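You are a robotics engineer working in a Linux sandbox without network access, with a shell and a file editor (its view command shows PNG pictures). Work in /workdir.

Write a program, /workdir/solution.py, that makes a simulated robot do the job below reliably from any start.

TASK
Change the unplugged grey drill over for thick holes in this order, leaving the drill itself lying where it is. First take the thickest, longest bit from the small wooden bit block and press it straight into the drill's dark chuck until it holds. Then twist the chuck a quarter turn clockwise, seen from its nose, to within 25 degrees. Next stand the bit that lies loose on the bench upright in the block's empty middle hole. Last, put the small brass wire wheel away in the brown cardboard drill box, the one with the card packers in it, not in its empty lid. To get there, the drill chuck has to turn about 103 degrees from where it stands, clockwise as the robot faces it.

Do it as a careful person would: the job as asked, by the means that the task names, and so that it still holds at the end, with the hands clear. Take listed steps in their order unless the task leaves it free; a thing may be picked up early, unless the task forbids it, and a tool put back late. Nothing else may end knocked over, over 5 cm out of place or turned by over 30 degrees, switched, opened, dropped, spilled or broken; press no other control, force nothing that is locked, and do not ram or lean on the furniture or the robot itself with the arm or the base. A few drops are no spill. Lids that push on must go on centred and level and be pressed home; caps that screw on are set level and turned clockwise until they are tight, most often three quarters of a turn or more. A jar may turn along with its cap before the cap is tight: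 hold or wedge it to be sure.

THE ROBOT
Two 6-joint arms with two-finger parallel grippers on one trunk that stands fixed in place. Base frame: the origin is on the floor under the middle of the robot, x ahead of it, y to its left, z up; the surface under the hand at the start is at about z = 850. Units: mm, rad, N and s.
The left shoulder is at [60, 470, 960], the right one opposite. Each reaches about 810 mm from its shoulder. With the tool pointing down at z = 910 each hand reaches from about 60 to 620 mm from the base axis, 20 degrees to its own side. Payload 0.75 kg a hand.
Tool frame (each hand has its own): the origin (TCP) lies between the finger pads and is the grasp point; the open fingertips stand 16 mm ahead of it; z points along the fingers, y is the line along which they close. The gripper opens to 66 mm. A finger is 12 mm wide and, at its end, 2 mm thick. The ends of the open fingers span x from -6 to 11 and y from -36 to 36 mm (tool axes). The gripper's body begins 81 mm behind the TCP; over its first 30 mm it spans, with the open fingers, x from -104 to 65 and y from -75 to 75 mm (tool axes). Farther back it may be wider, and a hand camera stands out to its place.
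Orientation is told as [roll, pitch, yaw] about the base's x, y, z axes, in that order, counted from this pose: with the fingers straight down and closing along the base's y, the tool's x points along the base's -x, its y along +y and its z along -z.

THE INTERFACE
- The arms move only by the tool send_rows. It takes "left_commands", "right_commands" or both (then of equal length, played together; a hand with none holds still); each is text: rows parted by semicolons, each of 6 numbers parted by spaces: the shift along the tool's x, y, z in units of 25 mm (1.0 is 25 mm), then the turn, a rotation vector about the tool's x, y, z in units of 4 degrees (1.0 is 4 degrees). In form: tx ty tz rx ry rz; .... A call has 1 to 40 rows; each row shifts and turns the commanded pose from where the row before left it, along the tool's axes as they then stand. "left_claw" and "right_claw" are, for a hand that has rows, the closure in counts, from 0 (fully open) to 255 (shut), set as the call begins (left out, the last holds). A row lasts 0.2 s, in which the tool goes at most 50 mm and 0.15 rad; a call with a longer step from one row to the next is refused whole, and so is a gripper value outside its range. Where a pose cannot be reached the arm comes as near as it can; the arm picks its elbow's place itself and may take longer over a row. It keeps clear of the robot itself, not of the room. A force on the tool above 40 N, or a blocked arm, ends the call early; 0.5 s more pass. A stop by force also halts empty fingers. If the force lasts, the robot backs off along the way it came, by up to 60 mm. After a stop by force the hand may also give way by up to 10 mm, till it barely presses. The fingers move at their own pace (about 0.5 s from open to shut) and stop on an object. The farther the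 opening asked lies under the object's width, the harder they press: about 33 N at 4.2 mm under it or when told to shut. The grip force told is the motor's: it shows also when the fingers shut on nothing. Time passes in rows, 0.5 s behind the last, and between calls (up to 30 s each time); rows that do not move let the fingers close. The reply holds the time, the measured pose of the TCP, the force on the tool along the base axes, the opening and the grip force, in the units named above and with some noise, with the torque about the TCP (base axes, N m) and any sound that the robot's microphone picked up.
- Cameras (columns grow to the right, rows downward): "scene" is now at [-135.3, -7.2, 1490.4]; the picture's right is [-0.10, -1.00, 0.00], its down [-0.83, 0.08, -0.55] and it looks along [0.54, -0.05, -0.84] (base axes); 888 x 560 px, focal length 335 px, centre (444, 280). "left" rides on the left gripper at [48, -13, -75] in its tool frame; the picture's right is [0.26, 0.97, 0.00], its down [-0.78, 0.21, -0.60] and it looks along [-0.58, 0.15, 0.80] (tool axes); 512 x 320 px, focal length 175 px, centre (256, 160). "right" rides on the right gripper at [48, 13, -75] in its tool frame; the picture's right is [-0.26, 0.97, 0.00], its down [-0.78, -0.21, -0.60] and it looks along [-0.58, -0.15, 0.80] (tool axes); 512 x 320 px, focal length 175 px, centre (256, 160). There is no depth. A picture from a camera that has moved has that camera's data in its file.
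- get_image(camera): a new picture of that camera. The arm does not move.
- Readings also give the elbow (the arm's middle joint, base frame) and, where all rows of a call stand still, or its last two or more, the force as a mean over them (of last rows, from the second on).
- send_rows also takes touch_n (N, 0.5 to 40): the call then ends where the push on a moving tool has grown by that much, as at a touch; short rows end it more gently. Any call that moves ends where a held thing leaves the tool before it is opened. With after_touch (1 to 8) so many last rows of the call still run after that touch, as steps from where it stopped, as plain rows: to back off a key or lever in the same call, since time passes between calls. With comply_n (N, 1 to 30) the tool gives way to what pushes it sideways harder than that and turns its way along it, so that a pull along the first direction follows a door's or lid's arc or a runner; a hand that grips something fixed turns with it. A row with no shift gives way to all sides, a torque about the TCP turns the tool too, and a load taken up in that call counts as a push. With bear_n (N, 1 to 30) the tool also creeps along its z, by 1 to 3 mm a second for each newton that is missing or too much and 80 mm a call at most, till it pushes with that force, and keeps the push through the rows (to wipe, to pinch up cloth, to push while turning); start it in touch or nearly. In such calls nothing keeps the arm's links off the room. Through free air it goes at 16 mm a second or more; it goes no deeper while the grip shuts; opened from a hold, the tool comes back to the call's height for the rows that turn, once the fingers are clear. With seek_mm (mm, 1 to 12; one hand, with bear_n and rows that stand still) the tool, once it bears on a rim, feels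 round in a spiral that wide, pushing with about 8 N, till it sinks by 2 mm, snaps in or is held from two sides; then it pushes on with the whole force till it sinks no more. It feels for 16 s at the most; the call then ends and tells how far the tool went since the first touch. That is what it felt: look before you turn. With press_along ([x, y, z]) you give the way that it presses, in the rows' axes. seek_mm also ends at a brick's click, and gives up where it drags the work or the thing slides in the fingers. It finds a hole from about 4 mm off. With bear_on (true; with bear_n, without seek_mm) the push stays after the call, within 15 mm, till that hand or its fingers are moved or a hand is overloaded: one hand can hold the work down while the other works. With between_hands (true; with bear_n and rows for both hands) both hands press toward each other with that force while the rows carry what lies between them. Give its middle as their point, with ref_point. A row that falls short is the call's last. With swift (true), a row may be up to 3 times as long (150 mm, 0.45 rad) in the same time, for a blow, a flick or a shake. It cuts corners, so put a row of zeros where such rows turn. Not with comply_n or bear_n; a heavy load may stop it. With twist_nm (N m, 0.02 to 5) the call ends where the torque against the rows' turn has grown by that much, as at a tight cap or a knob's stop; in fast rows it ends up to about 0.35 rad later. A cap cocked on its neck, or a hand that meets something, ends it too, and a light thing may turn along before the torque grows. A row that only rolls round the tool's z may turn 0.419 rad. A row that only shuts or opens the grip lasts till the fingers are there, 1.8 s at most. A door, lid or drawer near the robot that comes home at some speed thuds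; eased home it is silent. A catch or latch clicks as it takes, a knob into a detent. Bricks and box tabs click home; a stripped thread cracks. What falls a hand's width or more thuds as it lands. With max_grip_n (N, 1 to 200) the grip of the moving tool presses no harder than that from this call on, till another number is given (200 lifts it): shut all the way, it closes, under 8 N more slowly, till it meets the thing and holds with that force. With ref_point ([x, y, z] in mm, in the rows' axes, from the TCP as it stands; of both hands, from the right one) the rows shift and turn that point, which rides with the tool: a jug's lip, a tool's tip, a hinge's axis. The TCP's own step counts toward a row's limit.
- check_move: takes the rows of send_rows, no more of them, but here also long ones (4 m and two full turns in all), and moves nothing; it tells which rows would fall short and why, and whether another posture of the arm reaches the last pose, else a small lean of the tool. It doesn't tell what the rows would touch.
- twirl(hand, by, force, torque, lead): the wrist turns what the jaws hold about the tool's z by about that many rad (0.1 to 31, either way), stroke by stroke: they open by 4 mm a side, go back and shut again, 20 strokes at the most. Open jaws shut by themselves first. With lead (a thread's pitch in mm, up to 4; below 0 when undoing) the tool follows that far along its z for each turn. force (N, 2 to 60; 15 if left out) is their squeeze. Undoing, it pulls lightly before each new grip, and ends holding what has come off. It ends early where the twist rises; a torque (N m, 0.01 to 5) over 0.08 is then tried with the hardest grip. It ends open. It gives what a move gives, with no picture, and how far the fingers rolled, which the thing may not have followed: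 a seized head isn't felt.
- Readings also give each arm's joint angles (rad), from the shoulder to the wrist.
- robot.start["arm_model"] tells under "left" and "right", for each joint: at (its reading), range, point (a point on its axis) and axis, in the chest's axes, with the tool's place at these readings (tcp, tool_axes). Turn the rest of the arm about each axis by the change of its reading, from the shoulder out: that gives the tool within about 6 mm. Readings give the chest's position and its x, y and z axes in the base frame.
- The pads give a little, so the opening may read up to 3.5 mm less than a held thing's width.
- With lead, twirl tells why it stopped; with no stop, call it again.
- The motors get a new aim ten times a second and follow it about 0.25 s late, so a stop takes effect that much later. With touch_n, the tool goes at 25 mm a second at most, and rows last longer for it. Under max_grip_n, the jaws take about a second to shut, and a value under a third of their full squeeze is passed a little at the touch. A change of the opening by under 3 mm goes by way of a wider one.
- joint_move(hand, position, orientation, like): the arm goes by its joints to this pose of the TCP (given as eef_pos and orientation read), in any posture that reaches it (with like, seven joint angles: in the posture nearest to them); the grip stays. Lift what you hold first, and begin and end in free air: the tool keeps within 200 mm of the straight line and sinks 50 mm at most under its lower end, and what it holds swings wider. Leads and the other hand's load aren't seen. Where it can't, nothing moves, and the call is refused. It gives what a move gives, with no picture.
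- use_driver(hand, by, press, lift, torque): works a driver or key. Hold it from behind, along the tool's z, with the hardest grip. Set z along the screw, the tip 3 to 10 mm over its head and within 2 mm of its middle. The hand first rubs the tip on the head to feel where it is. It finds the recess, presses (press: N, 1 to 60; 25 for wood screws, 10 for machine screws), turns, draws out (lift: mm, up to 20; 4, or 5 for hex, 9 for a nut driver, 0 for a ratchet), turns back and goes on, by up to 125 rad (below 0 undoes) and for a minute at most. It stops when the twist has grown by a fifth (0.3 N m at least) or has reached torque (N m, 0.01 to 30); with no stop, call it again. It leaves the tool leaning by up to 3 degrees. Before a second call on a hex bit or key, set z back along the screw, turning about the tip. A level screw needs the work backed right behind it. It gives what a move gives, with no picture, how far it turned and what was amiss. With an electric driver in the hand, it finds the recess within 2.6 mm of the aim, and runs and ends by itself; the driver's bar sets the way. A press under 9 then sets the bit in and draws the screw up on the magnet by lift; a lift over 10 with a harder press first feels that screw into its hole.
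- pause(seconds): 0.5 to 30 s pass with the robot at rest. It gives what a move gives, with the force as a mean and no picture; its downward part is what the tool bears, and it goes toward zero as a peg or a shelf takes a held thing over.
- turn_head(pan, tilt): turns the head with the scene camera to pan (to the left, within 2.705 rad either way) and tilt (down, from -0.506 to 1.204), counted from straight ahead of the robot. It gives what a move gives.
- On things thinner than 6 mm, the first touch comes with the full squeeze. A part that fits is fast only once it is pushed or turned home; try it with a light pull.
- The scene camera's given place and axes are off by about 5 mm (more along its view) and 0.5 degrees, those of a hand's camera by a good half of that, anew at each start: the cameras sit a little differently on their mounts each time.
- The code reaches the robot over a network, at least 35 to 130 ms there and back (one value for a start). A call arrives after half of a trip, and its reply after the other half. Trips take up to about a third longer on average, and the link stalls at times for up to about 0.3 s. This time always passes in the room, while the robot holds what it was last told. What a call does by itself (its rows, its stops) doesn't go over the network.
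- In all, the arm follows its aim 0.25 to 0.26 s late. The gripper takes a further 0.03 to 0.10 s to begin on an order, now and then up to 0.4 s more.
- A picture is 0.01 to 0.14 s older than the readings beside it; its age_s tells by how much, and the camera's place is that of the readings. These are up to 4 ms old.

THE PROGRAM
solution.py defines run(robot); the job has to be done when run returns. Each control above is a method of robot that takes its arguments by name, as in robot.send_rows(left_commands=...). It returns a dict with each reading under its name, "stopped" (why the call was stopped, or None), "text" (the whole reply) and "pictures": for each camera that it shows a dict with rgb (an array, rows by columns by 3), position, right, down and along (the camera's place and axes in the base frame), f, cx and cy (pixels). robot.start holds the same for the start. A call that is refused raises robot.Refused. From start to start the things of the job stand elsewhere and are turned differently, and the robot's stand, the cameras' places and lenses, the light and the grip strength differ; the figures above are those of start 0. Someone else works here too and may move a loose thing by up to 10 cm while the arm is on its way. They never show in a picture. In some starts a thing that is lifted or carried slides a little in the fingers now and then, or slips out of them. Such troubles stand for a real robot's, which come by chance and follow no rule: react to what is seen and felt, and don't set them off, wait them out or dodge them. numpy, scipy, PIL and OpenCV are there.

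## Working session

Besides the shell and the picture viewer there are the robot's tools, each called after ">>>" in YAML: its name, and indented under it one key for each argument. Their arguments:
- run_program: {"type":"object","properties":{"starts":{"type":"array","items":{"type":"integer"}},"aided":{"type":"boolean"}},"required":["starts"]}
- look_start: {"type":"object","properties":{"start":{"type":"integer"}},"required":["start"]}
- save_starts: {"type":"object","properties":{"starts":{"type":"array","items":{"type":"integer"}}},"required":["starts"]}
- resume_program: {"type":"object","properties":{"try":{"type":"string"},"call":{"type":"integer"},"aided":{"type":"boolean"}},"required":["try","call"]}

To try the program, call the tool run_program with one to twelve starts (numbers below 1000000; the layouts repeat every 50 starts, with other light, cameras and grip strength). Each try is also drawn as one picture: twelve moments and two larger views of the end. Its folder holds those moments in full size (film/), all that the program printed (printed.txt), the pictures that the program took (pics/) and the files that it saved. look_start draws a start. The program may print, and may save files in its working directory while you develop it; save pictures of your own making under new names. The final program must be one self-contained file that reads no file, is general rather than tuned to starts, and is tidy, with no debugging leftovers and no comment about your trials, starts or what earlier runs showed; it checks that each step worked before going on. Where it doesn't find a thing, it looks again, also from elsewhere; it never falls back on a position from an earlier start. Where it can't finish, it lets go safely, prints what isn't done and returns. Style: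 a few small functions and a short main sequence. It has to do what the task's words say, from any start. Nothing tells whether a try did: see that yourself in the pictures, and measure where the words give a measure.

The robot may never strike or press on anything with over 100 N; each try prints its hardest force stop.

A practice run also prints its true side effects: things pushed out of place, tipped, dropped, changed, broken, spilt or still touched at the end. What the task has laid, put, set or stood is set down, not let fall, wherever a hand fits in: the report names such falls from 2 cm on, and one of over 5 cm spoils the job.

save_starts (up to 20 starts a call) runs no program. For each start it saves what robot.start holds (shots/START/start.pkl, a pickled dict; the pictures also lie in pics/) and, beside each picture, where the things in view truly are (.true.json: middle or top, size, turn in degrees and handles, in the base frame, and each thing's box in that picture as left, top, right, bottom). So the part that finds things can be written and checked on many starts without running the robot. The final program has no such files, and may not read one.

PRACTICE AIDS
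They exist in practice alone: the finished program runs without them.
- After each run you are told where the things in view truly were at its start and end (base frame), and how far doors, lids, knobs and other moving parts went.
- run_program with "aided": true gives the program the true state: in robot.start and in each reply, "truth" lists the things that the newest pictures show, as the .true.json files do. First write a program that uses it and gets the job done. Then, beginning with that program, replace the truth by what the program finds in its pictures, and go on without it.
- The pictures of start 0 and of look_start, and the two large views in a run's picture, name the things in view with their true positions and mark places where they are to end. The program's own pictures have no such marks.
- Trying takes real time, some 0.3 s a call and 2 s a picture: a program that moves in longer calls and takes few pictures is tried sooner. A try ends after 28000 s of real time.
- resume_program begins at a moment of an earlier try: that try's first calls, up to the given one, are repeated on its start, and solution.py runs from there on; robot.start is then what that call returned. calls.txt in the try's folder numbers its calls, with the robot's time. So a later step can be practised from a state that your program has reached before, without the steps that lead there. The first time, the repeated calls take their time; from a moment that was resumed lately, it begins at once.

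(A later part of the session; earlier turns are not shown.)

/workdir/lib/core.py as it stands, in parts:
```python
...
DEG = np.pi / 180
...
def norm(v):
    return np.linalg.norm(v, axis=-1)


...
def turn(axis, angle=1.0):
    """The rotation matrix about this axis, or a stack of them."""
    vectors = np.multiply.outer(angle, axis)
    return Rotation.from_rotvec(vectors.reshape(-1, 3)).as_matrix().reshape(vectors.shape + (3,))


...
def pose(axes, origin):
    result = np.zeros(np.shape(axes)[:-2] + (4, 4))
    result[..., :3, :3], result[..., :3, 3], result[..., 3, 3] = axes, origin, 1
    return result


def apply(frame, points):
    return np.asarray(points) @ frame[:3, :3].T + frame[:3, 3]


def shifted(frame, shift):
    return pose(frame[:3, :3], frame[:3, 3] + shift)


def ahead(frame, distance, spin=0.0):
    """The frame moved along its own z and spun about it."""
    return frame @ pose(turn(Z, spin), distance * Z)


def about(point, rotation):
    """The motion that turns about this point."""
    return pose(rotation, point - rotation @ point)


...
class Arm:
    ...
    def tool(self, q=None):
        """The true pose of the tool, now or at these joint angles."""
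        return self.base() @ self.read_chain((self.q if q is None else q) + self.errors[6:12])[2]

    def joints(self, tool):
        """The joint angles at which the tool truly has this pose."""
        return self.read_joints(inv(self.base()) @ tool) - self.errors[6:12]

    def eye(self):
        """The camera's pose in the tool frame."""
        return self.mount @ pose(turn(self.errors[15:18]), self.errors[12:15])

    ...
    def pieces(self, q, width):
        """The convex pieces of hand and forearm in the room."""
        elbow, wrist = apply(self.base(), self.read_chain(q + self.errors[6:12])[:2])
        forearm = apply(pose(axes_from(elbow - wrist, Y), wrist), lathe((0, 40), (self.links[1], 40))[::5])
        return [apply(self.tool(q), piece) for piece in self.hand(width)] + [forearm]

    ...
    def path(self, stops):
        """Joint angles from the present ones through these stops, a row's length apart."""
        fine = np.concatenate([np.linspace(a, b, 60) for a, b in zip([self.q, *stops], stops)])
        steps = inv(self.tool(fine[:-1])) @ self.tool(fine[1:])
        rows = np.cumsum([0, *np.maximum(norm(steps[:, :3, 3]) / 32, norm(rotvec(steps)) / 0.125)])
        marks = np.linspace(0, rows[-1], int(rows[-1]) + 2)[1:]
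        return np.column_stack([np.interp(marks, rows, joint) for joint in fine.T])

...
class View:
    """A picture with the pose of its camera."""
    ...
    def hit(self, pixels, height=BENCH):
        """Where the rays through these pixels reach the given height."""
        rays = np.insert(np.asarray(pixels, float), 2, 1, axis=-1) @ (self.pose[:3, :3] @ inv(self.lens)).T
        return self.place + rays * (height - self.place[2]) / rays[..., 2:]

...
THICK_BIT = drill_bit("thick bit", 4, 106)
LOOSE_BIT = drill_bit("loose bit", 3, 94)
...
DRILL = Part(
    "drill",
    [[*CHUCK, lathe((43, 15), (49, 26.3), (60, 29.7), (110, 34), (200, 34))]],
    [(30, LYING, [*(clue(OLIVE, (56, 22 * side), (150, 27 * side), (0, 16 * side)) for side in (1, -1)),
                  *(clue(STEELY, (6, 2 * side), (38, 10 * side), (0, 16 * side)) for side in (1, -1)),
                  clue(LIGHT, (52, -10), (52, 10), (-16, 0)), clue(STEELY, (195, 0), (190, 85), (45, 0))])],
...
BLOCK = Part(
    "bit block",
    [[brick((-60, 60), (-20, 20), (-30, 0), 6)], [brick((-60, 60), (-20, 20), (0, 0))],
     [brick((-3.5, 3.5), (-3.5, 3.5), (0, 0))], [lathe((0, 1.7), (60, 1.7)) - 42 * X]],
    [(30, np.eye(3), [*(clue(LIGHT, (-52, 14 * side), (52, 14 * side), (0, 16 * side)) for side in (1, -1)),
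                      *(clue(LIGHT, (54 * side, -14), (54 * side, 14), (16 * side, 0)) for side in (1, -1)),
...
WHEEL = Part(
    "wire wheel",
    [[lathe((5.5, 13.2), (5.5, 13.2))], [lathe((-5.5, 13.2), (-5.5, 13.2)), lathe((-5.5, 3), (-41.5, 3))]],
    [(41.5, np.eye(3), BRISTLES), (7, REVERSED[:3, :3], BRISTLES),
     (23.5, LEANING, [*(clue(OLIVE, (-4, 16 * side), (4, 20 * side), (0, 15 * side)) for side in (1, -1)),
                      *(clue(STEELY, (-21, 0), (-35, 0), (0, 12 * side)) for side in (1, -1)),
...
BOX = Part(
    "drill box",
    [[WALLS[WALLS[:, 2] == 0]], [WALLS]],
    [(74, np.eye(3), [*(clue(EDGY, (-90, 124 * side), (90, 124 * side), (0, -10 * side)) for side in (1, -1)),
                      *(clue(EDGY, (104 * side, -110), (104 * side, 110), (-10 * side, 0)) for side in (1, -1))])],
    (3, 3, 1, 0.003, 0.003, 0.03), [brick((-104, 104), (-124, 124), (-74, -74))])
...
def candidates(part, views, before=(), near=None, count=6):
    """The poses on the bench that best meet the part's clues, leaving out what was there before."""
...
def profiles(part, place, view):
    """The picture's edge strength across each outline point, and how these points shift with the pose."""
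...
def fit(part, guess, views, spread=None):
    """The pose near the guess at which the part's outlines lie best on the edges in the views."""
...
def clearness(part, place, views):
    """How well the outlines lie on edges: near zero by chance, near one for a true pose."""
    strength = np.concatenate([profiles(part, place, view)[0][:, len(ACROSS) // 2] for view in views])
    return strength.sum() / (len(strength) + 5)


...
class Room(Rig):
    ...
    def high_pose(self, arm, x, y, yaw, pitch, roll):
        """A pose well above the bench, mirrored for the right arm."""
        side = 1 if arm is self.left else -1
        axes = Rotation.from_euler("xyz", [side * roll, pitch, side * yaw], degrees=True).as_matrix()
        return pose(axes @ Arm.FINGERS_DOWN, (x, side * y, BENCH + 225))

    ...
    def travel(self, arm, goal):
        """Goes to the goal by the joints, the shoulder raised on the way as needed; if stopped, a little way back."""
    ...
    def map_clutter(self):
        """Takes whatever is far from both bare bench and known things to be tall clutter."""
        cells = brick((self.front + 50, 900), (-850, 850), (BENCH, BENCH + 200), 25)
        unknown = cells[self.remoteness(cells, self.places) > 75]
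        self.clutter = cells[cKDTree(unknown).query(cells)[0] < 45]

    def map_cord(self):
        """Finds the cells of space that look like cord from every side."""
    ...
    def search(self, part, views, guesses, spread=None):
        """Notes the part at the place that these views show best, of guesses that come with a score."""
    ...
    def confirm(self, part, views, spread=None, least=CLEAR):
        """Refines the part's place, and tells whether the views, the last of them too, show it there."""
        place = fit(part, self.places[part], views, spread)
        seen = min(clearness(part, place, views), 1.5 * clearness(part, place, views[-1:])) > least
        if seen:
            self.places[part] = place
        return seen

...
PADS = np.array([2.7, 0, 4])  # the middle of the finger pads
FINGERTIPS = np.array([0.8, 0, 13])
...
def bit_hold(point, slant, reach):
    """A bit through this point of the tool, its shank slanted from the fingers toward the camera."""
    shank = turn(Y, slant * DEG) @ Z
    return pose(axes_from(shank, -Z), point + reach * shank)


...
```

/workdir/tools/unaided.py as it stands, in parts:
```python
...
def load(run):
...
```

```bash
cd /workdir && cat > tools/gauge_test.py <<'E'
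import sys;sys.path.insert(0,'/workdir/tools')
from unaided import *
from multiprocessing import Pool
import time
def mk(d):
    v=View.__new__(View);v.__dict__.update(d);return v
def desc(part,h,rid):
    p=apply(inv(h),PADS)
    return 'slant %4.1f pads(%5.1f %4.1f %5.1f) c %.2f [%s] n%s'%(np.degrees(np.arctan2(h[0,2],h[2,2])),*p,clearness(part,h,rid),' '.join('%.2f'%clearness(part,h,[v]) for v in rid),[len(profiles(part,h,v)[0]) for v in rid])
def one(g):
    run,n,kind,vs=g;rid=[mk(d) for d in vs];part=LOOSE_BIT if kind=='loose' else THICK_BIT
    B=int(run[-3:])%50 in (0,7,10,15,16,19,22,24,28,32,38,40,44,45,47)
    h0=bit_hold(FINGERTIPS,50,56) if kind=='loose' else bit_hold(PADS,58 if B else 52,55)
    s=f'{run} {n} {kind}\n';res=[]
    for pv in (0,10,20,-10,-20,-30,-40):
        h=about(PADS,turn(Y,pv*DEG))@h0
        for sp in (5,2,8,.04,.1,0),(1,1,2,.02,.02,0):h=fit(part,h,rid,sp)
        res.append((clearness(part,h,rid),pv,h))
    best=max(res,key=lambda r:r[0]);seen=[]
    for c,pv,h in [res[0]]+sorted(res[1:],key=lambda r:-r[0]):
        if all(norm((h-o)[:3,3])>1.5 for o in seen) and len(seen)<3:
            seen.append(h);s+='   %3d %s %s\n'%(pv,desc(part,h,rid),'*' if norm((h-best[2])[:3,3])<1.5 else '')
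    return s
if __name__=='__main__':
    cv2.setNumThreads(1)
    G=[g for f in sorted(glob.glob('/tmp/gauge_*.pkl')) for g in pickle.load(open(f,'rb'))]
    with Pool(2) as p:
        for r in p.imap(one,G):print(r,end='',flush=True)
E
time OMP_NUM_THREADS=1 OPENBLAS_NUM_THREADS=1 timeout 560 python3 tools/gauge_test.py
```

```text
045_start324 101 thick
     0 slant 49.8 pads( -2.0 -0.7 -54.3) c 0.58 [0.50 0.66] n[98, 54] *
    20 slant 74.8 pads(  6.4  1.0 -59.2) c 0.30 [0.45 -0.00] n[114, 61] 
    10 slant 63.2 pads(  4.3  0.6 -61.5) c 0.27 [0.38 0.05] n[109, 65] 
045_start324 208 thick
     0 slant 51.9 pads(  3.7  0.3 -53.5) c 0.33 [0.43 0.17] n[91, 71] 
   -20 slant 40.0 pads( -2.4 -0.6 -53.4) c 0.53 [0.49 0.55] n[91, 44] *
    10 slant 65.4 pads( -7.8 -0.8 -54.4) c 0.26 [0.31 0.16] n[120, 63] 
045_start324 356 loose
     0 slant 49.9 pads(  6.2 -0.1 -60.5) c 0.59 [0.48 0.69 0.54] n[87, 49, 37] *
    20 slant 50.0 pads(  6.4  0.1 -76.3) c 0.39 [0.34 0.45 0.33] n[96, 69, 54] 
   -20 slant 38.9 pads(  0.4 -1.0 -66.1) c 0.29 [0.46 0.14 0.13] n[80, 56, 42] 
045_start325 100 thick
     0 slant 49.5 pads( -1.5  0.6 -52.6) c 0.71 [0.72 0.64] n[90, 54] *
    10 slant 50.3 pads( -1.0  0.8 -71.1) c 0.48 [0.48 0.45] n[101, 75] 
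    20 slant 64.9 pads(  5.8  1.9 -63.4) c 0.37 [0.53 0.12] n[102, 70] 
045_start325 229 loose
     0 slant 49.5 pads(  6.7  0.6 -59.8) c 0.74 [0.76 0.68 0.64] n[79, 64, 39] *
   -40 slant 20.0 pads( 15.7  1.4 -64.8) c 0.33 [0.76 0.00 -0.07] n[40, 0, 48] 
   -30 slant 19.9 pads( -3.5 -0.9 -56.9) c 0.28 [0.77 -0.02 -0.04] n[53, 53, 37] 
045_start327 101 thick
     0 slant 50.4 pads( -0.9  0.3 -52.3) c 0.62 [0.62 0.53] n[87, 32] *
   -20 slant 30.6 pads( -9.6 -1.2 -63.0) c 0.32 [0.47 0.04] n[86, 49] 
    20 slant 75.4 pads( 11.7  1.7 -60.3) c 0.31 [0.44 0.09] n[108, 65] 
045_start327 243 loose
     0 slant 48.9 pads(  5.6  0.6 -60.4) c 0.65 [0.59 0.71 0.52] n[81, 60, 39] *
    20 slant 71.7 pads( 21.6  2.6 -51.8) c 0.25 [0.57 0.04 0.11] n[79, 76, 84] 
   -30 slant 20.3 pads( -3.9 -0.8 -57.1) c 0.18 [0.50 0.02 -0.11] n[54, 52, 35] 
045_start334 97 thick
     0 slant 50.5 pads( -1.2  0.3 -54.4) c 0.78 [0.72 0.80] n[69, 56] *
    10 slant 50.8 pads( -0.9  0.4 -68.3) c 0.58 [0.53 0.60] n[87, 71] 
   -20 slant 36.5 pads( -5.4 -0.2 -49.5) c 0.41 [0.61 0.15] n[53, 50] 
045_start334 212 loose
     0 slant 48.4 pads(  6.6  0.5 -61.5) c 0.77 [0.69 0.94 0.50] n[65, 65, 43] *
    20 slant 68.1 pads( 21.1  2.1 -54.2) c 0.27 [0.70 0.07 0.10] n[63, 73, 83] 
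   -30 slant 15.7 pads( -7.5  0.8 -52.2) c 0.22 [0.56 0.07 -0.04] n[40, 50, 33] 
045_start336 101 thick
     0 slant 51.3 pads(  0.0 -1.0 -53.7) c 0.66 [0.62 0.66] n[73, 53] *
    20 slant 64.8 pads(  6.3  0.0 -68.4) c 0.30 [0.43 0.11] n[103, 74] 
   -30 slant 23.9 pads(-11.2 -2.1 -53.6) c 0.24 [0.44 0.01] n[62, 60] 
045_start336 220 loose
     0 slant 49.3 pads(  6.7 -0.8 -59.0) c 0.70 [0.66 0.70 0.59] n[68, 62, 38] *
   -30 slant 19.6 pads( -3.2 -2.2 -65.1) c 0.15 [0.52 -0.02 -0.03] n[50, 65, 47] 
   -40 slant 12.4 pads( 10.2  2.8 -60.3) c 0.07 [0.33 -0.02 -0.07] n[22, 6, 44] 
045_start337 100 thick
     0 slant 53.4 pads(  0.5 -0.3 -56.9) c 0.58 [0.59 0.49] n[75, 41] *
    20 slant 64.3 pads(  7.7  0.8 -54.5) c 0.45 [0.59 0.21] n[74, 47] 
   -20 slant 39.8 pads( -6.4 -1.6 -55.1) c 0.38 [0.48 0.17] n[69, 41] 
045_start337 229 loose
     0 slant 47.5 pads(  8.2 -0.4 -60.0) c 0.63 [0.52 0.66 0.60] n[60, 65, 63] *
   -30 slant 31.5 pads(  1.7 -1.6 -62.4) c 0.23 [0.53 0.08 0.07] n[52, 62, 61] 
   -40 slant 13.1 pads( 12.7  4.1 -62.3) c 0.22 [0.43 0.00 -0.01] n[19, 0, 22] 
045_start338 101 thick?
     0 slant 48.8 pads( -1.4  0.3 -55.9) c 0.71 [0.72 0.64] n[70, 58] *
    10 slant 63.1 pads(  5.4  1.2 -62.6) c 0.42 [0.63 0.09] n[91, 65] 
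    20 slant 80.9 pads( 11.2  2.0 -59.2) c 0.38 [0.59 0.05] n[95, 66] 
045_start338 150 thick
     0 slant 43.5 pads( -0.6  0.9 -55.7) c 0.73 [0.60 0.81] n[63, 65] *
    20 slant 78.2 pads( 12.7  1.7 -59.2) c 0.25 [0.42 0.02] n[98, 77] 
    10 slant 68.9 pads( 10.3  1.4 -63.6) c 0.24 [0.44 -0.01] n[97, 84] 
045_start338 282 thick
     0 slant 56.0 pads( 10.7  1.2 -61.4) c 0.27 [0.48 0.05] n[74, 79] 
   -10 slant 38.4 pads(  0.9  0.3 -57.0) c 0.71 [0.58 0.78] n[58, 61] *
   -40 slant 24.2 pads( -5.6 -0.4 -58.0) c 0.30 [0.51 0.11] n[52, 64] 
045_start338 451 loose
     0 slant 40.6 pads(  9.5  0.8 -59.9) c 0.69 [0.74 0.64 0.55] n[51, 52, 39] *
    10 slant 48.3 pads( 15.5  1.4 -58.0) c 0.36 [0.68 0.15 0.24] n[54, 70, 57] 
   -40 slant 21.4 pads(  1.8 -0.1 -61.9) c 0.23 [0.61 0.06 0.01] n[41, 54, 39] 
045_start338 496 loose
     0 slant 70.4 pads( 10.0  1.0 -60.3) c 0.48 [0.40 0.52 0.48] n[84, 60, 65] 
    10 slant 70.5 pads( 10.0  1.0 -44.5) c 0.78 [0.75 0.79 0.64] n[54, 42, 47] *
    20 slant 69.5 pads(  9.6  3.3 -61.6) c 0.50 [0.45 0.53 0.48] n[88, 62, 63] 
045_start342 101 thick
     0 slant 49.6 pads( -1.1  0.3 -54.7) c 0.76 [0.72 0.76] n[104, 55] *
    10 slant 50.6 pads( -0.4  0.5 -67.0) c 0.63 [0.63 0.59] n[109, 70] 
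    20 slant 67.8 pads(  7.7  1.8 -58.6) c 0.43 [0.62 0.08] n[111, 64] 
045_start342 228 loose
     0 slant 69.5 pads(  9.4  0.4 -45.8) c 0.62 [0.50 0.83 0.44] n[88, 59, 46] *
    20 slant 69.1 pads(  9.1  0.2 -62.2) c 0.37 [0.27 0.59 0.20] n[108, 76, 55] 
   -20 slant 33.3 pads( -3.9 -3.4 -55.7) c 0.19 [0.35 0.05 -0.01] n[96, 57, 37] 
045_start346 98 thick
     0 slant 52.5 pads(  1.7  0.3 -52.4) c 0.64 [0.74 0.41] n[74, 43] *
    10 slant 59.0 pads(  5.5  0.5 -50.9) c 0.58 [0.73 0.31] n[72, 52] 
   -20 slant 35.0 pads( -8.4 -1.2 -57.7) c 0.48 [0.70 0.11] n[76, 50] 
045_start346 249 loose
     0 slant 49.9 pads(  8.1  0.1 -59.3) c 0.64 [0.66 0.55 0.59] n[70, 64, 41] *
   -30 slant 20.9 pads( -4.3 -1.9 -66.0) c 0.18 [0.55 -0.00 -0.01] n[54, 68, 48] 
   -40 slant  9.5 pads( -5.0 -1.3 -63.7) c 0.08 [0.45 -0.04 -0.06] n[33, 65, 46] 
045_start349 101 thick
     0 slant 50.2 pads( -2.2  0.6 -55.3) c 0.66 [0.54 0.80] n[100, 61] *
   -40 slant 17.5 pads(  8.7  3.1 -64.7) c 0.42 [0.63 -0.11] n[84, 33] 
    20 slant 61.7 pads(  2.0  1.1 -65.6) c 0.35 [0.41 0.22] n[117, 72] 
045_start349 225 loose
     0 slant 50.7 pads(  7.4  0.2 -60.4) c 0.67 [0.58 0.70 0.67] n[87, 67, 65] *
   -40 slant  9.9 pads( 13.6  0.5 -66.2) c 0.45 [0.60 0.00 0.01] n[38, 0, 14] 
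   -30 slant 25.4 pads( 20.6  1.6 -67.1) c 0.31 [0.65 -0.09 -0.11] n[49, 9, 32] 
048_start503 99 thick
     0 slant 53.6 pads( -0.4  0.9 -52.7) c 0.62 [0.62 0.56] n[73, 38] *
    10 slant 54.5 pads(  0.2  0.9 -63.3) c 0.45 [0.46 0.38] n[90, 51] 
   -20 slant 40.5 pads( -8.1 -0.3 -56.0) c 0.44 [0.57 0.17] n[77, 45] 
048_start503 233 loose
     0 slant 49.0 pads(  7.6  0.6 -59.7) c 0.61 [0.52 0.58 0.64] n[67, 64, 65] *
   -40 slant  9.6 pads(  6.5  4.1 -62.2) c 0.21 [0.59 -0.09 -0.07] n[37, 26, 25] 
   -30 slant 17.9 pads( -5.8 -1.6 -58.1) c 0.17 [0.52 -0.01 0.04] n[45, 58, 55] 
048_start505 101 thick
     0 slant 52.4 pads( -1.9 -0.5 -55.5) c 0.64 [0.57 0.69] n[80, 62] *
    10 slant 52.6 pads( -1.7 -0.5 -59.0) c 0.59 [0.52 0.64] n[85, 66] 
    20 slant 63.0 pads(  1.9  0.2 -64.0) c 0.32 [0.41 0.16] n[105, 71] 
048_start505 217 loose
     0 slant 49.0 pads(  6.6 -0.3 -60.6) c 0.68 [0.61 0.76 0.54] n[69, 68, 41] *
   -30 slant 23.4 pads( -2.8 -1.6 -64.4) c 0.18 [0.56 -0.01 -0.00] n[54, 68, 47] 
   -40 slant 17.2 pads( 16.0  5.3 -57.2) c 0.17 [0.46 0.00 -0.03] n[27, 0, 45] 
048_start512 97 thick
     0 slant 53.3 pads( -0.7  0.6 -61.9) c 0.61 [0.66 0.44] n[89, 43] *
   -20 slant 44.2 pads( -6.7 -0.6 -61.1) c 0.45 [0.56 0.20] n[85, 44] 
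    20 slant 65.7 pads(  8.9  1.8 -59.2) c 0.44 [0.62 0.16] n[89, 62] 
048_start512 260 loose
     0 slant 49.1 pads(  7.5  0.1 -59.0) c 0.69 [0.72 0.79 0.36] n[66, 62, 42] *
    20 slant 66.1 pads( 19.5  1.7 -52.8) c 0.29 [0.74 0.05 0.08] n[68, 78, 76] 
   -30 slant 27.5 pads(  0.3 -0.8 -63.5) c 0.19 [0.55 0.04 -0.08] n[52, 63, 40] 
048_start524 99 thick
     0 slant 57.2 pads( -1.3 -0.3 -53.4) c 0.69 [0.71 0.62] n[73, 53] *
   -20 slant 36.8 pads(-10.5 -1.4 -51.3) c 0.38 [0.58 0.08] n[65, 51] 
    20 slant 72.7 pads(  7.3  1.3 -64.1) c 0.31 [0.48 0.06] n[101, 69] 
048_start524 236 loose
     0 slant 68.2 pads(  8.3 -0.7 -62.4) c 0.44 [0.35 0.48 0.42] n[69, 72, 73] *
   -10 slant 38.8 pads( -1.6 -1.5 -55.3) c 0.23 [0.71 0.05 0.04] n[40, 61, 61] 
   -20 slant 20.7 pads( -6.9 -1.9 -58.7) c 0.15 [0.64 0.00 0.02] n[31, 67, 61] 
048_start526 100 thick
     0 slant 55.5 pads(  2.8  0.1 -54.3) c 0.45 [0.41 0.49] n[104, 65] *
   -20 slant 37.5 pads( -4.4 -0.8 -64.0) c 0.27 [0.37 0.13] n[99, 78] 
   -30 slant 27.7 pads( -7.8  0.2 -64.5) c 0.25 [0.39 0.07] n[90, 78] 
048_start526 231 loose
     0 slant 50.0 pads(  7.4  0.4 -60.3) c 0.62 [0.50 0.75 0.58] n[92, 69, 66] *
   -40 slant 25.2 pads( 28.9  2.3 -57.5) c 0.46 [0.52 0.00 0.15] n[76, 0, 16] 
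   -30 slant 17.4 pads( -5.8  0.1 -59.3) c 0.18 [0.43 -0.01 0.05] n[68, 56, 63] 
048_start528 102 thick
     0 slant 59.3 pads(  0.5  0.4 -54.0) c 0.56 [0.61 0.47] n[76, 59] *
   -20 slant 56.5 pads( -1.0  0.4 -46.6) c 0.51 [0.59 0.35] n[64, 48] 
    20 slant 78.2 pads(  9.0  1.5 -60.6) c 0.31 [0.47 0.05] n[99, 69] 
048_start528 207 loose
     0 slant 49.7 pads(  9.6 -0.5 -58.2) c 0.58 [0.31 0.68 0.65] n[61, 66, 59] *
    20 slant 50.0 pads(  9.7 -0.7 -73.5) c 0.41 [0.26 0.47 0.45] n[80, 84, 77] 
   -40 slant 12.7 pads( 17.0  1.0 -57.8) c 0.27 [0.30 0.00 0.07] n[17, 0, 5] 
048_start540 103 thick
     0 slant 53.1 pads( -1.0  0.6 -59.3) c 0.44 [0.60 0.16] n[101, 64] 
   -30 slant 40.1 pads( -3.2  0.2 -55.3) c 0.53 [0.54 0.46] n[88, 54] *
    10 slant 64.3 pads(  3.8  1.4 -61.3) c 0.45 [0.61 0.14] n[106, 62] 
048_start540 152 thick?
     0 slant 54.3 pads(  8.7  2.1 -47.0) c 0.25 [0.49 0.02] n[75, 82] 
   -20 slant 31.2 pads( -3.0  0.2 -56.9) c 0.49 [0.50 0.43] n[75, 53] *
   -10 slant 44.0 pads(  2.7  1.1 -53.7) c 0.35 [0.46 0.15] n[80, 49] 
048_start540 173 thick
     0 slant 51.3 pads(  7.5  2.0 -49.0) c 0.32 [0.52 0.07] n[78, 66] 
   -30 slant 30.7 pads( -3.7 -0.0 -57.0) c 0.52 [0.48 0.53] n[75, 51] *
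    20 slant 78.6 pads( -5.3 -0.7 -56.9) c 0.18 [0.16 0.20] n[121, 67] 
048_start540 226 thick
     0 slant 57.0 pads(  3.3 -0.3 -51.9) c 0.22 [0.20 0.23] n[94, 63] 
   -20 slant 26.2 pads( -5.1 -0.4 -55.6) c 0.45 [0.41 0.46] n[74, 68] *
   -10 slant 44.5 pads( -1.0  0.7 -55.0) c 0.24 [0.33 0.11] n[84, 65] 
048_start540 272 thick
     0 slant 54.5 pads(  0.1  1.0 -56.5) c 0.25 [0.29 0.17] n[93, 58] 
   -40 slant 27.4 pads(  3.3  0.8 -56.7) c 0.44 [0.49 0.33] n[66, 50] *
   -20 slant 28.4 pads( -4.5 -0.2 -56.8) c 0.43 [0.45 0.37] n[74, 56] 
048_start540 347 thick?
     0 slant 62.6 pads(  9.5  0.6 -53.4) c 0.12 [0.07 0.17] n[92, 75] 
   -30 slant 23.1 pads( -4.5 -0.1 -55.5) c 0.46 [0.40 0.50] n[67, 49] *
   -20 slant 39.2 pads(  1.9  1.3 -55.5) c 0.28 [0.32 0.19] n[75, 47] 
048_start540 367 thick
     0 slant 63.5 pads( 11.0  1.1 -50.9) c 0.16 [0.13 0.18] n[86, 82] 
   -20 slant 23.0 pads( -4.7 -0.2 -55.3) c 0.50 [0.47 0.49] n[66, 49] *
    20 slant 82.5 pads( -5.6 -0.9 -55.9) c 0.19 [0.10 0.35] n[126, 60] 
048_start540 443 thick
     0 slant 66.2 pads( 11.6  0.7 -50.9) c 0.16 [0.15 0.17] n[88, 84] 
   -40 slant 11.8 pads( -5.6  0.5 -54.0) c 0.59 [0.71 0.38] n[67, 51] *
    20 slant 87.2 pads( -1.4 -1.9 -48.5) c 0.24 [0.15 0.35] n[96, 64] 
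real	0m20.073s
user	0m38.345s
sys	0m0.290s
```

```bash
cd /workdir && python3 - <<'E'
import cv2,numpy as np
d='runs/048_start540/pics/'
ns=['081_right','093_left','096_left','103_right']
im=[cv2.resize(cv2.imread(d+n+'.png'),None,fx=1.3,fy=1.3) for n in ns]
sc=[cv2.resize(cv2.imread(d+n+'.png')[130:330,300:620],im[0].shape[1::-1]) for n in ('007_scene','063_scene')]
im+=sc
cv2.imwrite('/tmp/m.png',np.vstack([np.hstack(im[i:i+2]) for i in range(0,6,2)]))
E
```

```text
(no output)
```

View /tmp/m.png

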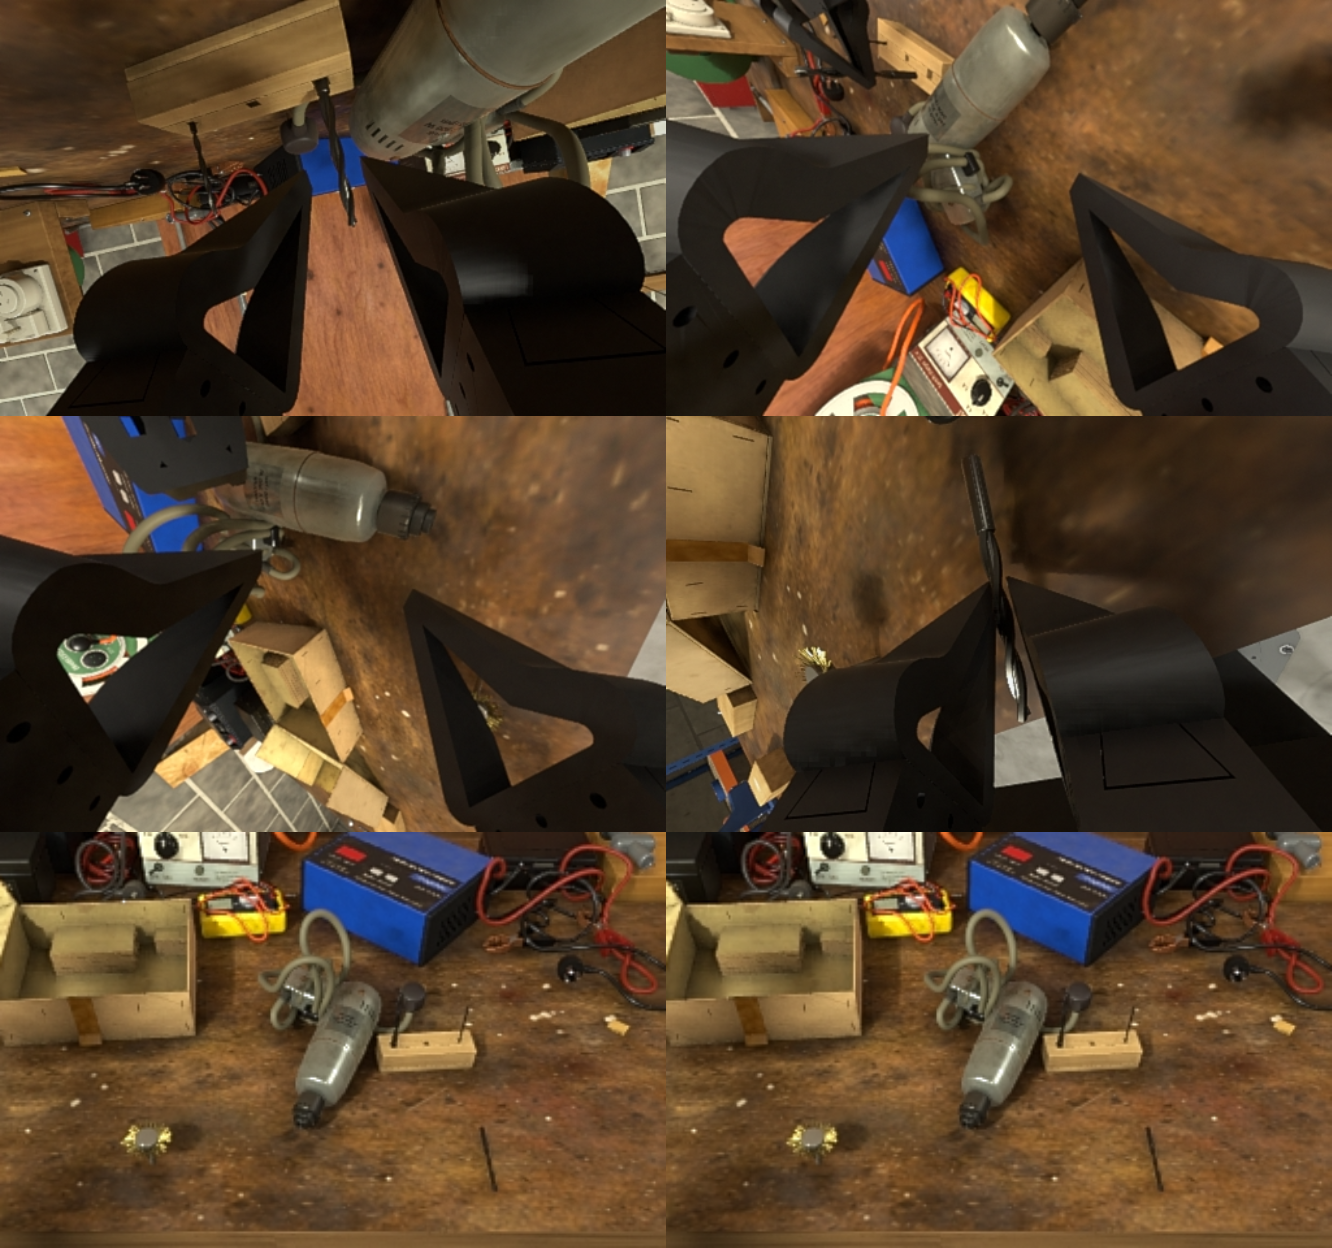

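```bash
cd /workdir && cat > /tmp/a.py <<'E'
import sys;sys.path.insert(0,'/workdir/tools')
from unaided import *
room,V=load('048_start540');L=room.left
w=apply(pose(np.eye(3),(362,157,891.5)),WHEEL.points);t=cKDTree(w)
q=V[106].hands[L][0];print('tool',L.tool(q))
print('at goal',[t.query(p)[0].min().round() for p in L.pieces(q,66)])
L.q=L.joints(room.high_pose(L,*room.PARK));up=-np.eye(6)[1]
for f,l in ((0,0),(0,.12),(0,.25)):
    path=L.path([L.q+f*up,q+l*up,q]);print(f,l,[min(t.query(p)[0].min().round() for p in L.pieces(x,66)) for x in path])
# slant seen in 093
R=room.right
print(fit(WHEEL,pose(np.eye(3),(362,157,891.5)),[V[n] for n in V if n<64])[:3,3])
print([(round(s,2),p[:3,3]) for s,p in candidates(WHEEL,[V[n] for n in V if n<61])])
E
python3 /tmp/a.py; ls runs/048_start540/film; python3 - <<'E'
import cv2,numpy as np,glob
d='/workdir/runs/048_start540/'
im=[cv2.resize(cv2.imread(d+'pics/'+n+'.png'),None,fx=1.3,fy=1.3) for n in ('106_left','108_left')]
cv2.imwrite('/tmp/m.png',np.hstack(im))
E
```

```text
tool [[ -0.9   0.4  -0.1 416. ]
 [  0.4   0.6  -0.7  43.5]
 [ -0.2  -0.7  -0.7 913. ]
 [  0.    0.    0.    1. ]]
at goal [np.float64(57.0), np.float64(104.0), np.float64(42.0), np.float64(101.0), np.float64(45.0), np.float64(121.0), np.float64(39.0), np.float64(96.0), np.float64(131.0)]
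0 0 [np.float64(281.0), np.float64(258.0), np.float64(235.0), np.float64(213.0), np.float64(192.0), np.float64(172.0), np.float64(155.0), np.float64(139.0), np.float64(116.0), np.float64(93.0), np.float64(74.0), np.float64(59.0), np.float64(52.0), np.float64(50.0), np.float64(47.0), np.float64(39.0)]
0 0.12 [np.float64(281.0), np.float64(258.0), np.float64(237.0), np.float64(216.0), np.float64(198.0), np.float64(181.0), np.float64(168.0), np.float64(149.0), np.float64(129.0), np.float64(112.0), np.float64(100.0), np.float64(92.0), np.float64(90.0), np.float64(87.0), np.float64(82.0), np.float64(60.0), np.float64(39.0)]
0 0.25 [np.float64(283.0), np.float64(262.0), np.float64(242.0), np.float64(224.0), np.float64(210.0), np.float64(198.0), np.float64(188.0), np.float64(170.0), np.float64(156.0), np.float64(146.0), np.float64(140.0), np.float64(138.0), np.float64(140.0), np.float64(140.0), np.float64(127.0), np.float64(104.0), np.float64(81.0), np.float64(60.0), np.float64(39.0)]
[362.  159.5 891.4]
[(np.float32(0.9), array([364. , 158. , 891.5])), (np.float32(0.9), array([364. , 158. , 891.5])), (np.float32(0.63), array([ 610. , -500. ,  873.5])), (np.float32(0.61), array([ 730. , -514. ,  873.5])), (np.float32(0.6), array([ 624. , -464. ,  873.5])), (np.float32(0.6), array([376. , 172. , 873.5]))]
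00_0s.png
01_21s.png
02_62s.png
03_90s.png
04_128s.png
05_161s.png
06_232s.png
07_288s.png
08_357s.png
09_450s.png
10_620s.png
11_676s.png
```

View /tmp/m.png

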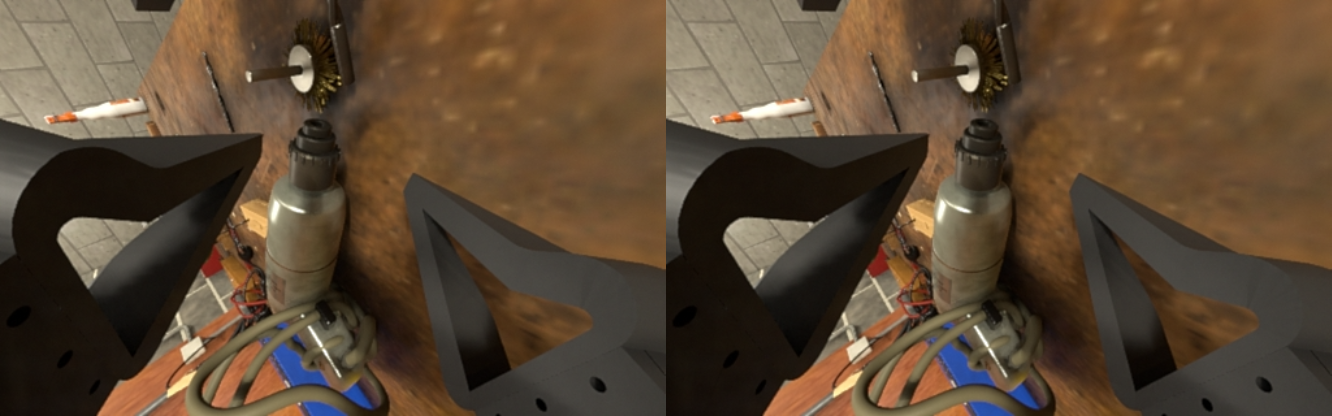

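```bash
cd /workdir && cat > /tmp/a.py <<'E'
import sys;sys.path.insert(0,'/workdir/tools')
from unaided import *
room,V=load('048_start540');R=room.right
room.views=[v for n,v in V.items() if n<82]
room.bare=np.concatenate([view.hit(view.matches[0]) for view in room.views if view.matches]);room.front=np.percentile(room.bare[:,0],.3)-20
views=[v for n,v in V.items() if n<61]
for part in DRILL,BLOCK,LOOSE_BIT,WHEEL,BOX: room.search(part,views,candidates(part,views))
room.map_clutter();room.map_cord();room.confirm(DRILL,[V[93],V[96]])
for k,p in room.places.items():print(k.name,p[:3,3])
room.left.q=room.left.joints(room.high_pose(room.left,*room.PARK))
R.q=R.joints(shifted(ahead(R.tool(V[81].hands[R][0]),50),40*Z));R.width=7;R.held=THICK_BIT;R.hold=bit_hold(PADS,58,55)
p=R.tool()@R.hold;print(p)
g=[fit(THICK_BIT,R.tool()@about(PADS,turn(Y,a*DEG))@R.hold,[V[93]],(5,5,8,.04,.1,0)) for a in (0,-10,-20)]
for x in g:print(x[:3,2]*57,clearness(THICK_BIT,x,[V[93]]))
def follow(path):
    t=cKDTree(apply(room.places[DRILL],DRILL.points));b=cKDTree(apply(room.places[BLOCK],BLOCK.points))
    for q in path:
        pts=apply(R.tool(q)@R.hold,THICK_BIT.points)
        print(apply(R.tool(q),R.tip),t.query(pts)[0].min().round(),b.query(pts)[0].min().round(),np.degrees(q))
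R.follow=follow
room.travel(R,R.tool(V[103].hands[R][0]))
E
python3 /tmp/a.py; sed -n 55,90p runs/048_start540/calls.txt | tr '\n' ';'
```

```text
drill [399.8 -10.1 874.6]
bit block [ 532.1 -170.4  880.4]
loose bit [ 414.5 -228.   853. ]
wire wheel [362.2 159.4 891.4]
drill box [667.6 262.4 924.9]
[[  -1.    -0.1   -0.   530.6]
 [  -0.1    1.     0.  -128.6]
 [   0.     0.    -1.   899. ]
 [   0.     0.     0.     1. ]]
[  0.1   0.4 -57. ] 0.3523837
[ -0.1   0.7 -57. ] 0.34754685
[ 12.    0.8 -55.7] 0.1360471
[ 532.3 -126.8  930.7] 36.0 50.0 [ 47.9  33.3  81.7 -74.4  38.2  94.5]
[ 532.9 -126.3  962.6] 58.0 82.0 [ 47.9  30.1  81.7 -74.4  38.2  94.5]
[ 532.2 -127.2  994.5] 85.0 96.0 [ 47.9  26.9  81.7 -74.4  38.2  94.5]
[ 530.4 -129.3 1026.2] 115.0 115.0 [ 47.9  23.8  81.7 -74.4  38.2  94.5]
[ 525.3 -128.9 1039.9] 128.0 126.0 [ 48.5  22.3  81.4 -73.6  38.5  90.7]
[ 518.  -124.8 1035.1] 124.0 126.0 [ 49.8  22.8  81.  -72.   39.1  83. ]
[ 510.7 -120.9 1030.9] 120.0 127.0 [ 51.   23.2  80.6 -70.5  39.7  75.3]
[ 503.5 -116.9 1027.2] 117.0 129.0 [ 52.3  23.7  80.1 -68.9  40.3  67.6]
[ 496.4 -112.9 1024.1] 114.0 132.0 [ 53.5  24.1  79.7 -67.3  40.9  60. ]
[ 489.5 -108.7 1021.5] 111.0 136.0 [ 54.7  24.6  79.2 -65.8  41.4  52.4]
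[ 482.6 -104.2 1019.4] 109.0 140.0 [ 56.   25.   78.8 -64.3  42.   44.9]
[ 475.9  -99.5 1017.6] 107.0 140.0 [ 57.2  25.4  78.3 -62.7  42.6  37.4]
[ 469.3  -94.4 1016.3] 106.0 141.0 [ 58.4  25.9  77.9 -61.2  43.2  29.9]
[ 462.7  -88.9 1015.3] 105.0 142.0 [ 59.6  26.3  77.5 -59.7  43.8  22.5]
[ 456.   -82.9 1014.5] 104.0 145.0 [ 60.8  26.7  77.1 -58.2  44.3  15.1]
[ 449.4  -76.4 1013.9] 104.0 148.0 [ 62.   27.2  76.6 -56.7  44.9   7.7]
[ 442.7  -69.4 1013.4] 103.0 152.0 [ 63.2  27.6  76.2 -55.2  45.5   0.4]
[ 435.8  -61.8 1012.9] 103.0 157.0 [ 64.4  28.   75.8 -53.7  46.   -6.9]
[ 428.6  -53.8 1012.4] 103.0 162.0 [ 65.6  28.4  75.4 -52.2  46.6 -14.2]
[ 421.2  -45.2 1011.9] 104.0 169.0 [ 66.8  28.9  74.9 -50.7  47.1 -21.4]
[ 413.5  -36.1 1011.2] 105.0 176.0 [ 68.   29.3  74.5 -49.3  47.7 -28.6]
[ 405.3  -26.7 1010.3] 108.0 184.0 [ 69.2  29.7  74.1 -47.8  48.2 -35.8]
[ 396.6  -16.8 1009.3] 111.0 193.0 [ 70.3  30.1  73.7 -46.3  48.8 -42.9]
[ 387.4   -6.6 1007.9] 115.0 202.0 [ 71.5  30.5  73.3 -44.9  49.3 -50. ]
[381.5   0.8 995.2] 105.0 202.0 [ 72.2  32.   73.  -44.   49.7 -54.4]
[381.8   1.9 963.7] 76.0 187.0 [ 72.2  35.3  73.  -44.   49.7 -54.4]
[381.6   1.3 932.2] 49.0 176.0 [ 72.2  38.6  73.  -44.   49.7 -54.4]
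[380.7  -1.  900.8] 25.0 168.0 [ 72.2  41.8  73.  -44.   49.7 -54.4]
[379.3  -5.  869.6] 21.0 166.0 [ 72.2  45.1  73.  -44.   49.7 -54.4]
55 94.7 s get_image;56 102.7 s send_rows;57 103.8 s pause;58 103.9 s get_image;59 113.3 s send_rows;60 115.5 s send_rows;61 116.6 s pause;62 116.7 s get_image;63 120.5 s send_rows;64 126.9 s send_rows;65 128.0 s pause;66 128.0 s get_image;67 130.4 s send_rows;68 131.2 s joint_move;69 132.0 s joint_move;70 132.8 s joint_move;71 133.7 s joint_move;72 135.1 s send_rows;73 137.7 s send_rows;74 141.6 s send_rows;75 142.7 s pause;76 142.7 s get_image;77 146.9 s send_rows;78 148.0 s pause;79 148.1 s get_image;80 153.2 s send_rows;81 160.5 s send_rows;82 161.3 s joint_move;83 162.4 s pause;84 162.5 s get_image;85 167.1 s send_rows;86 168.3 s pause;87 168.4 s get_image;88 168.9 s get_image;89 169.0 s get_image;90 170.8 s send_rows;
```

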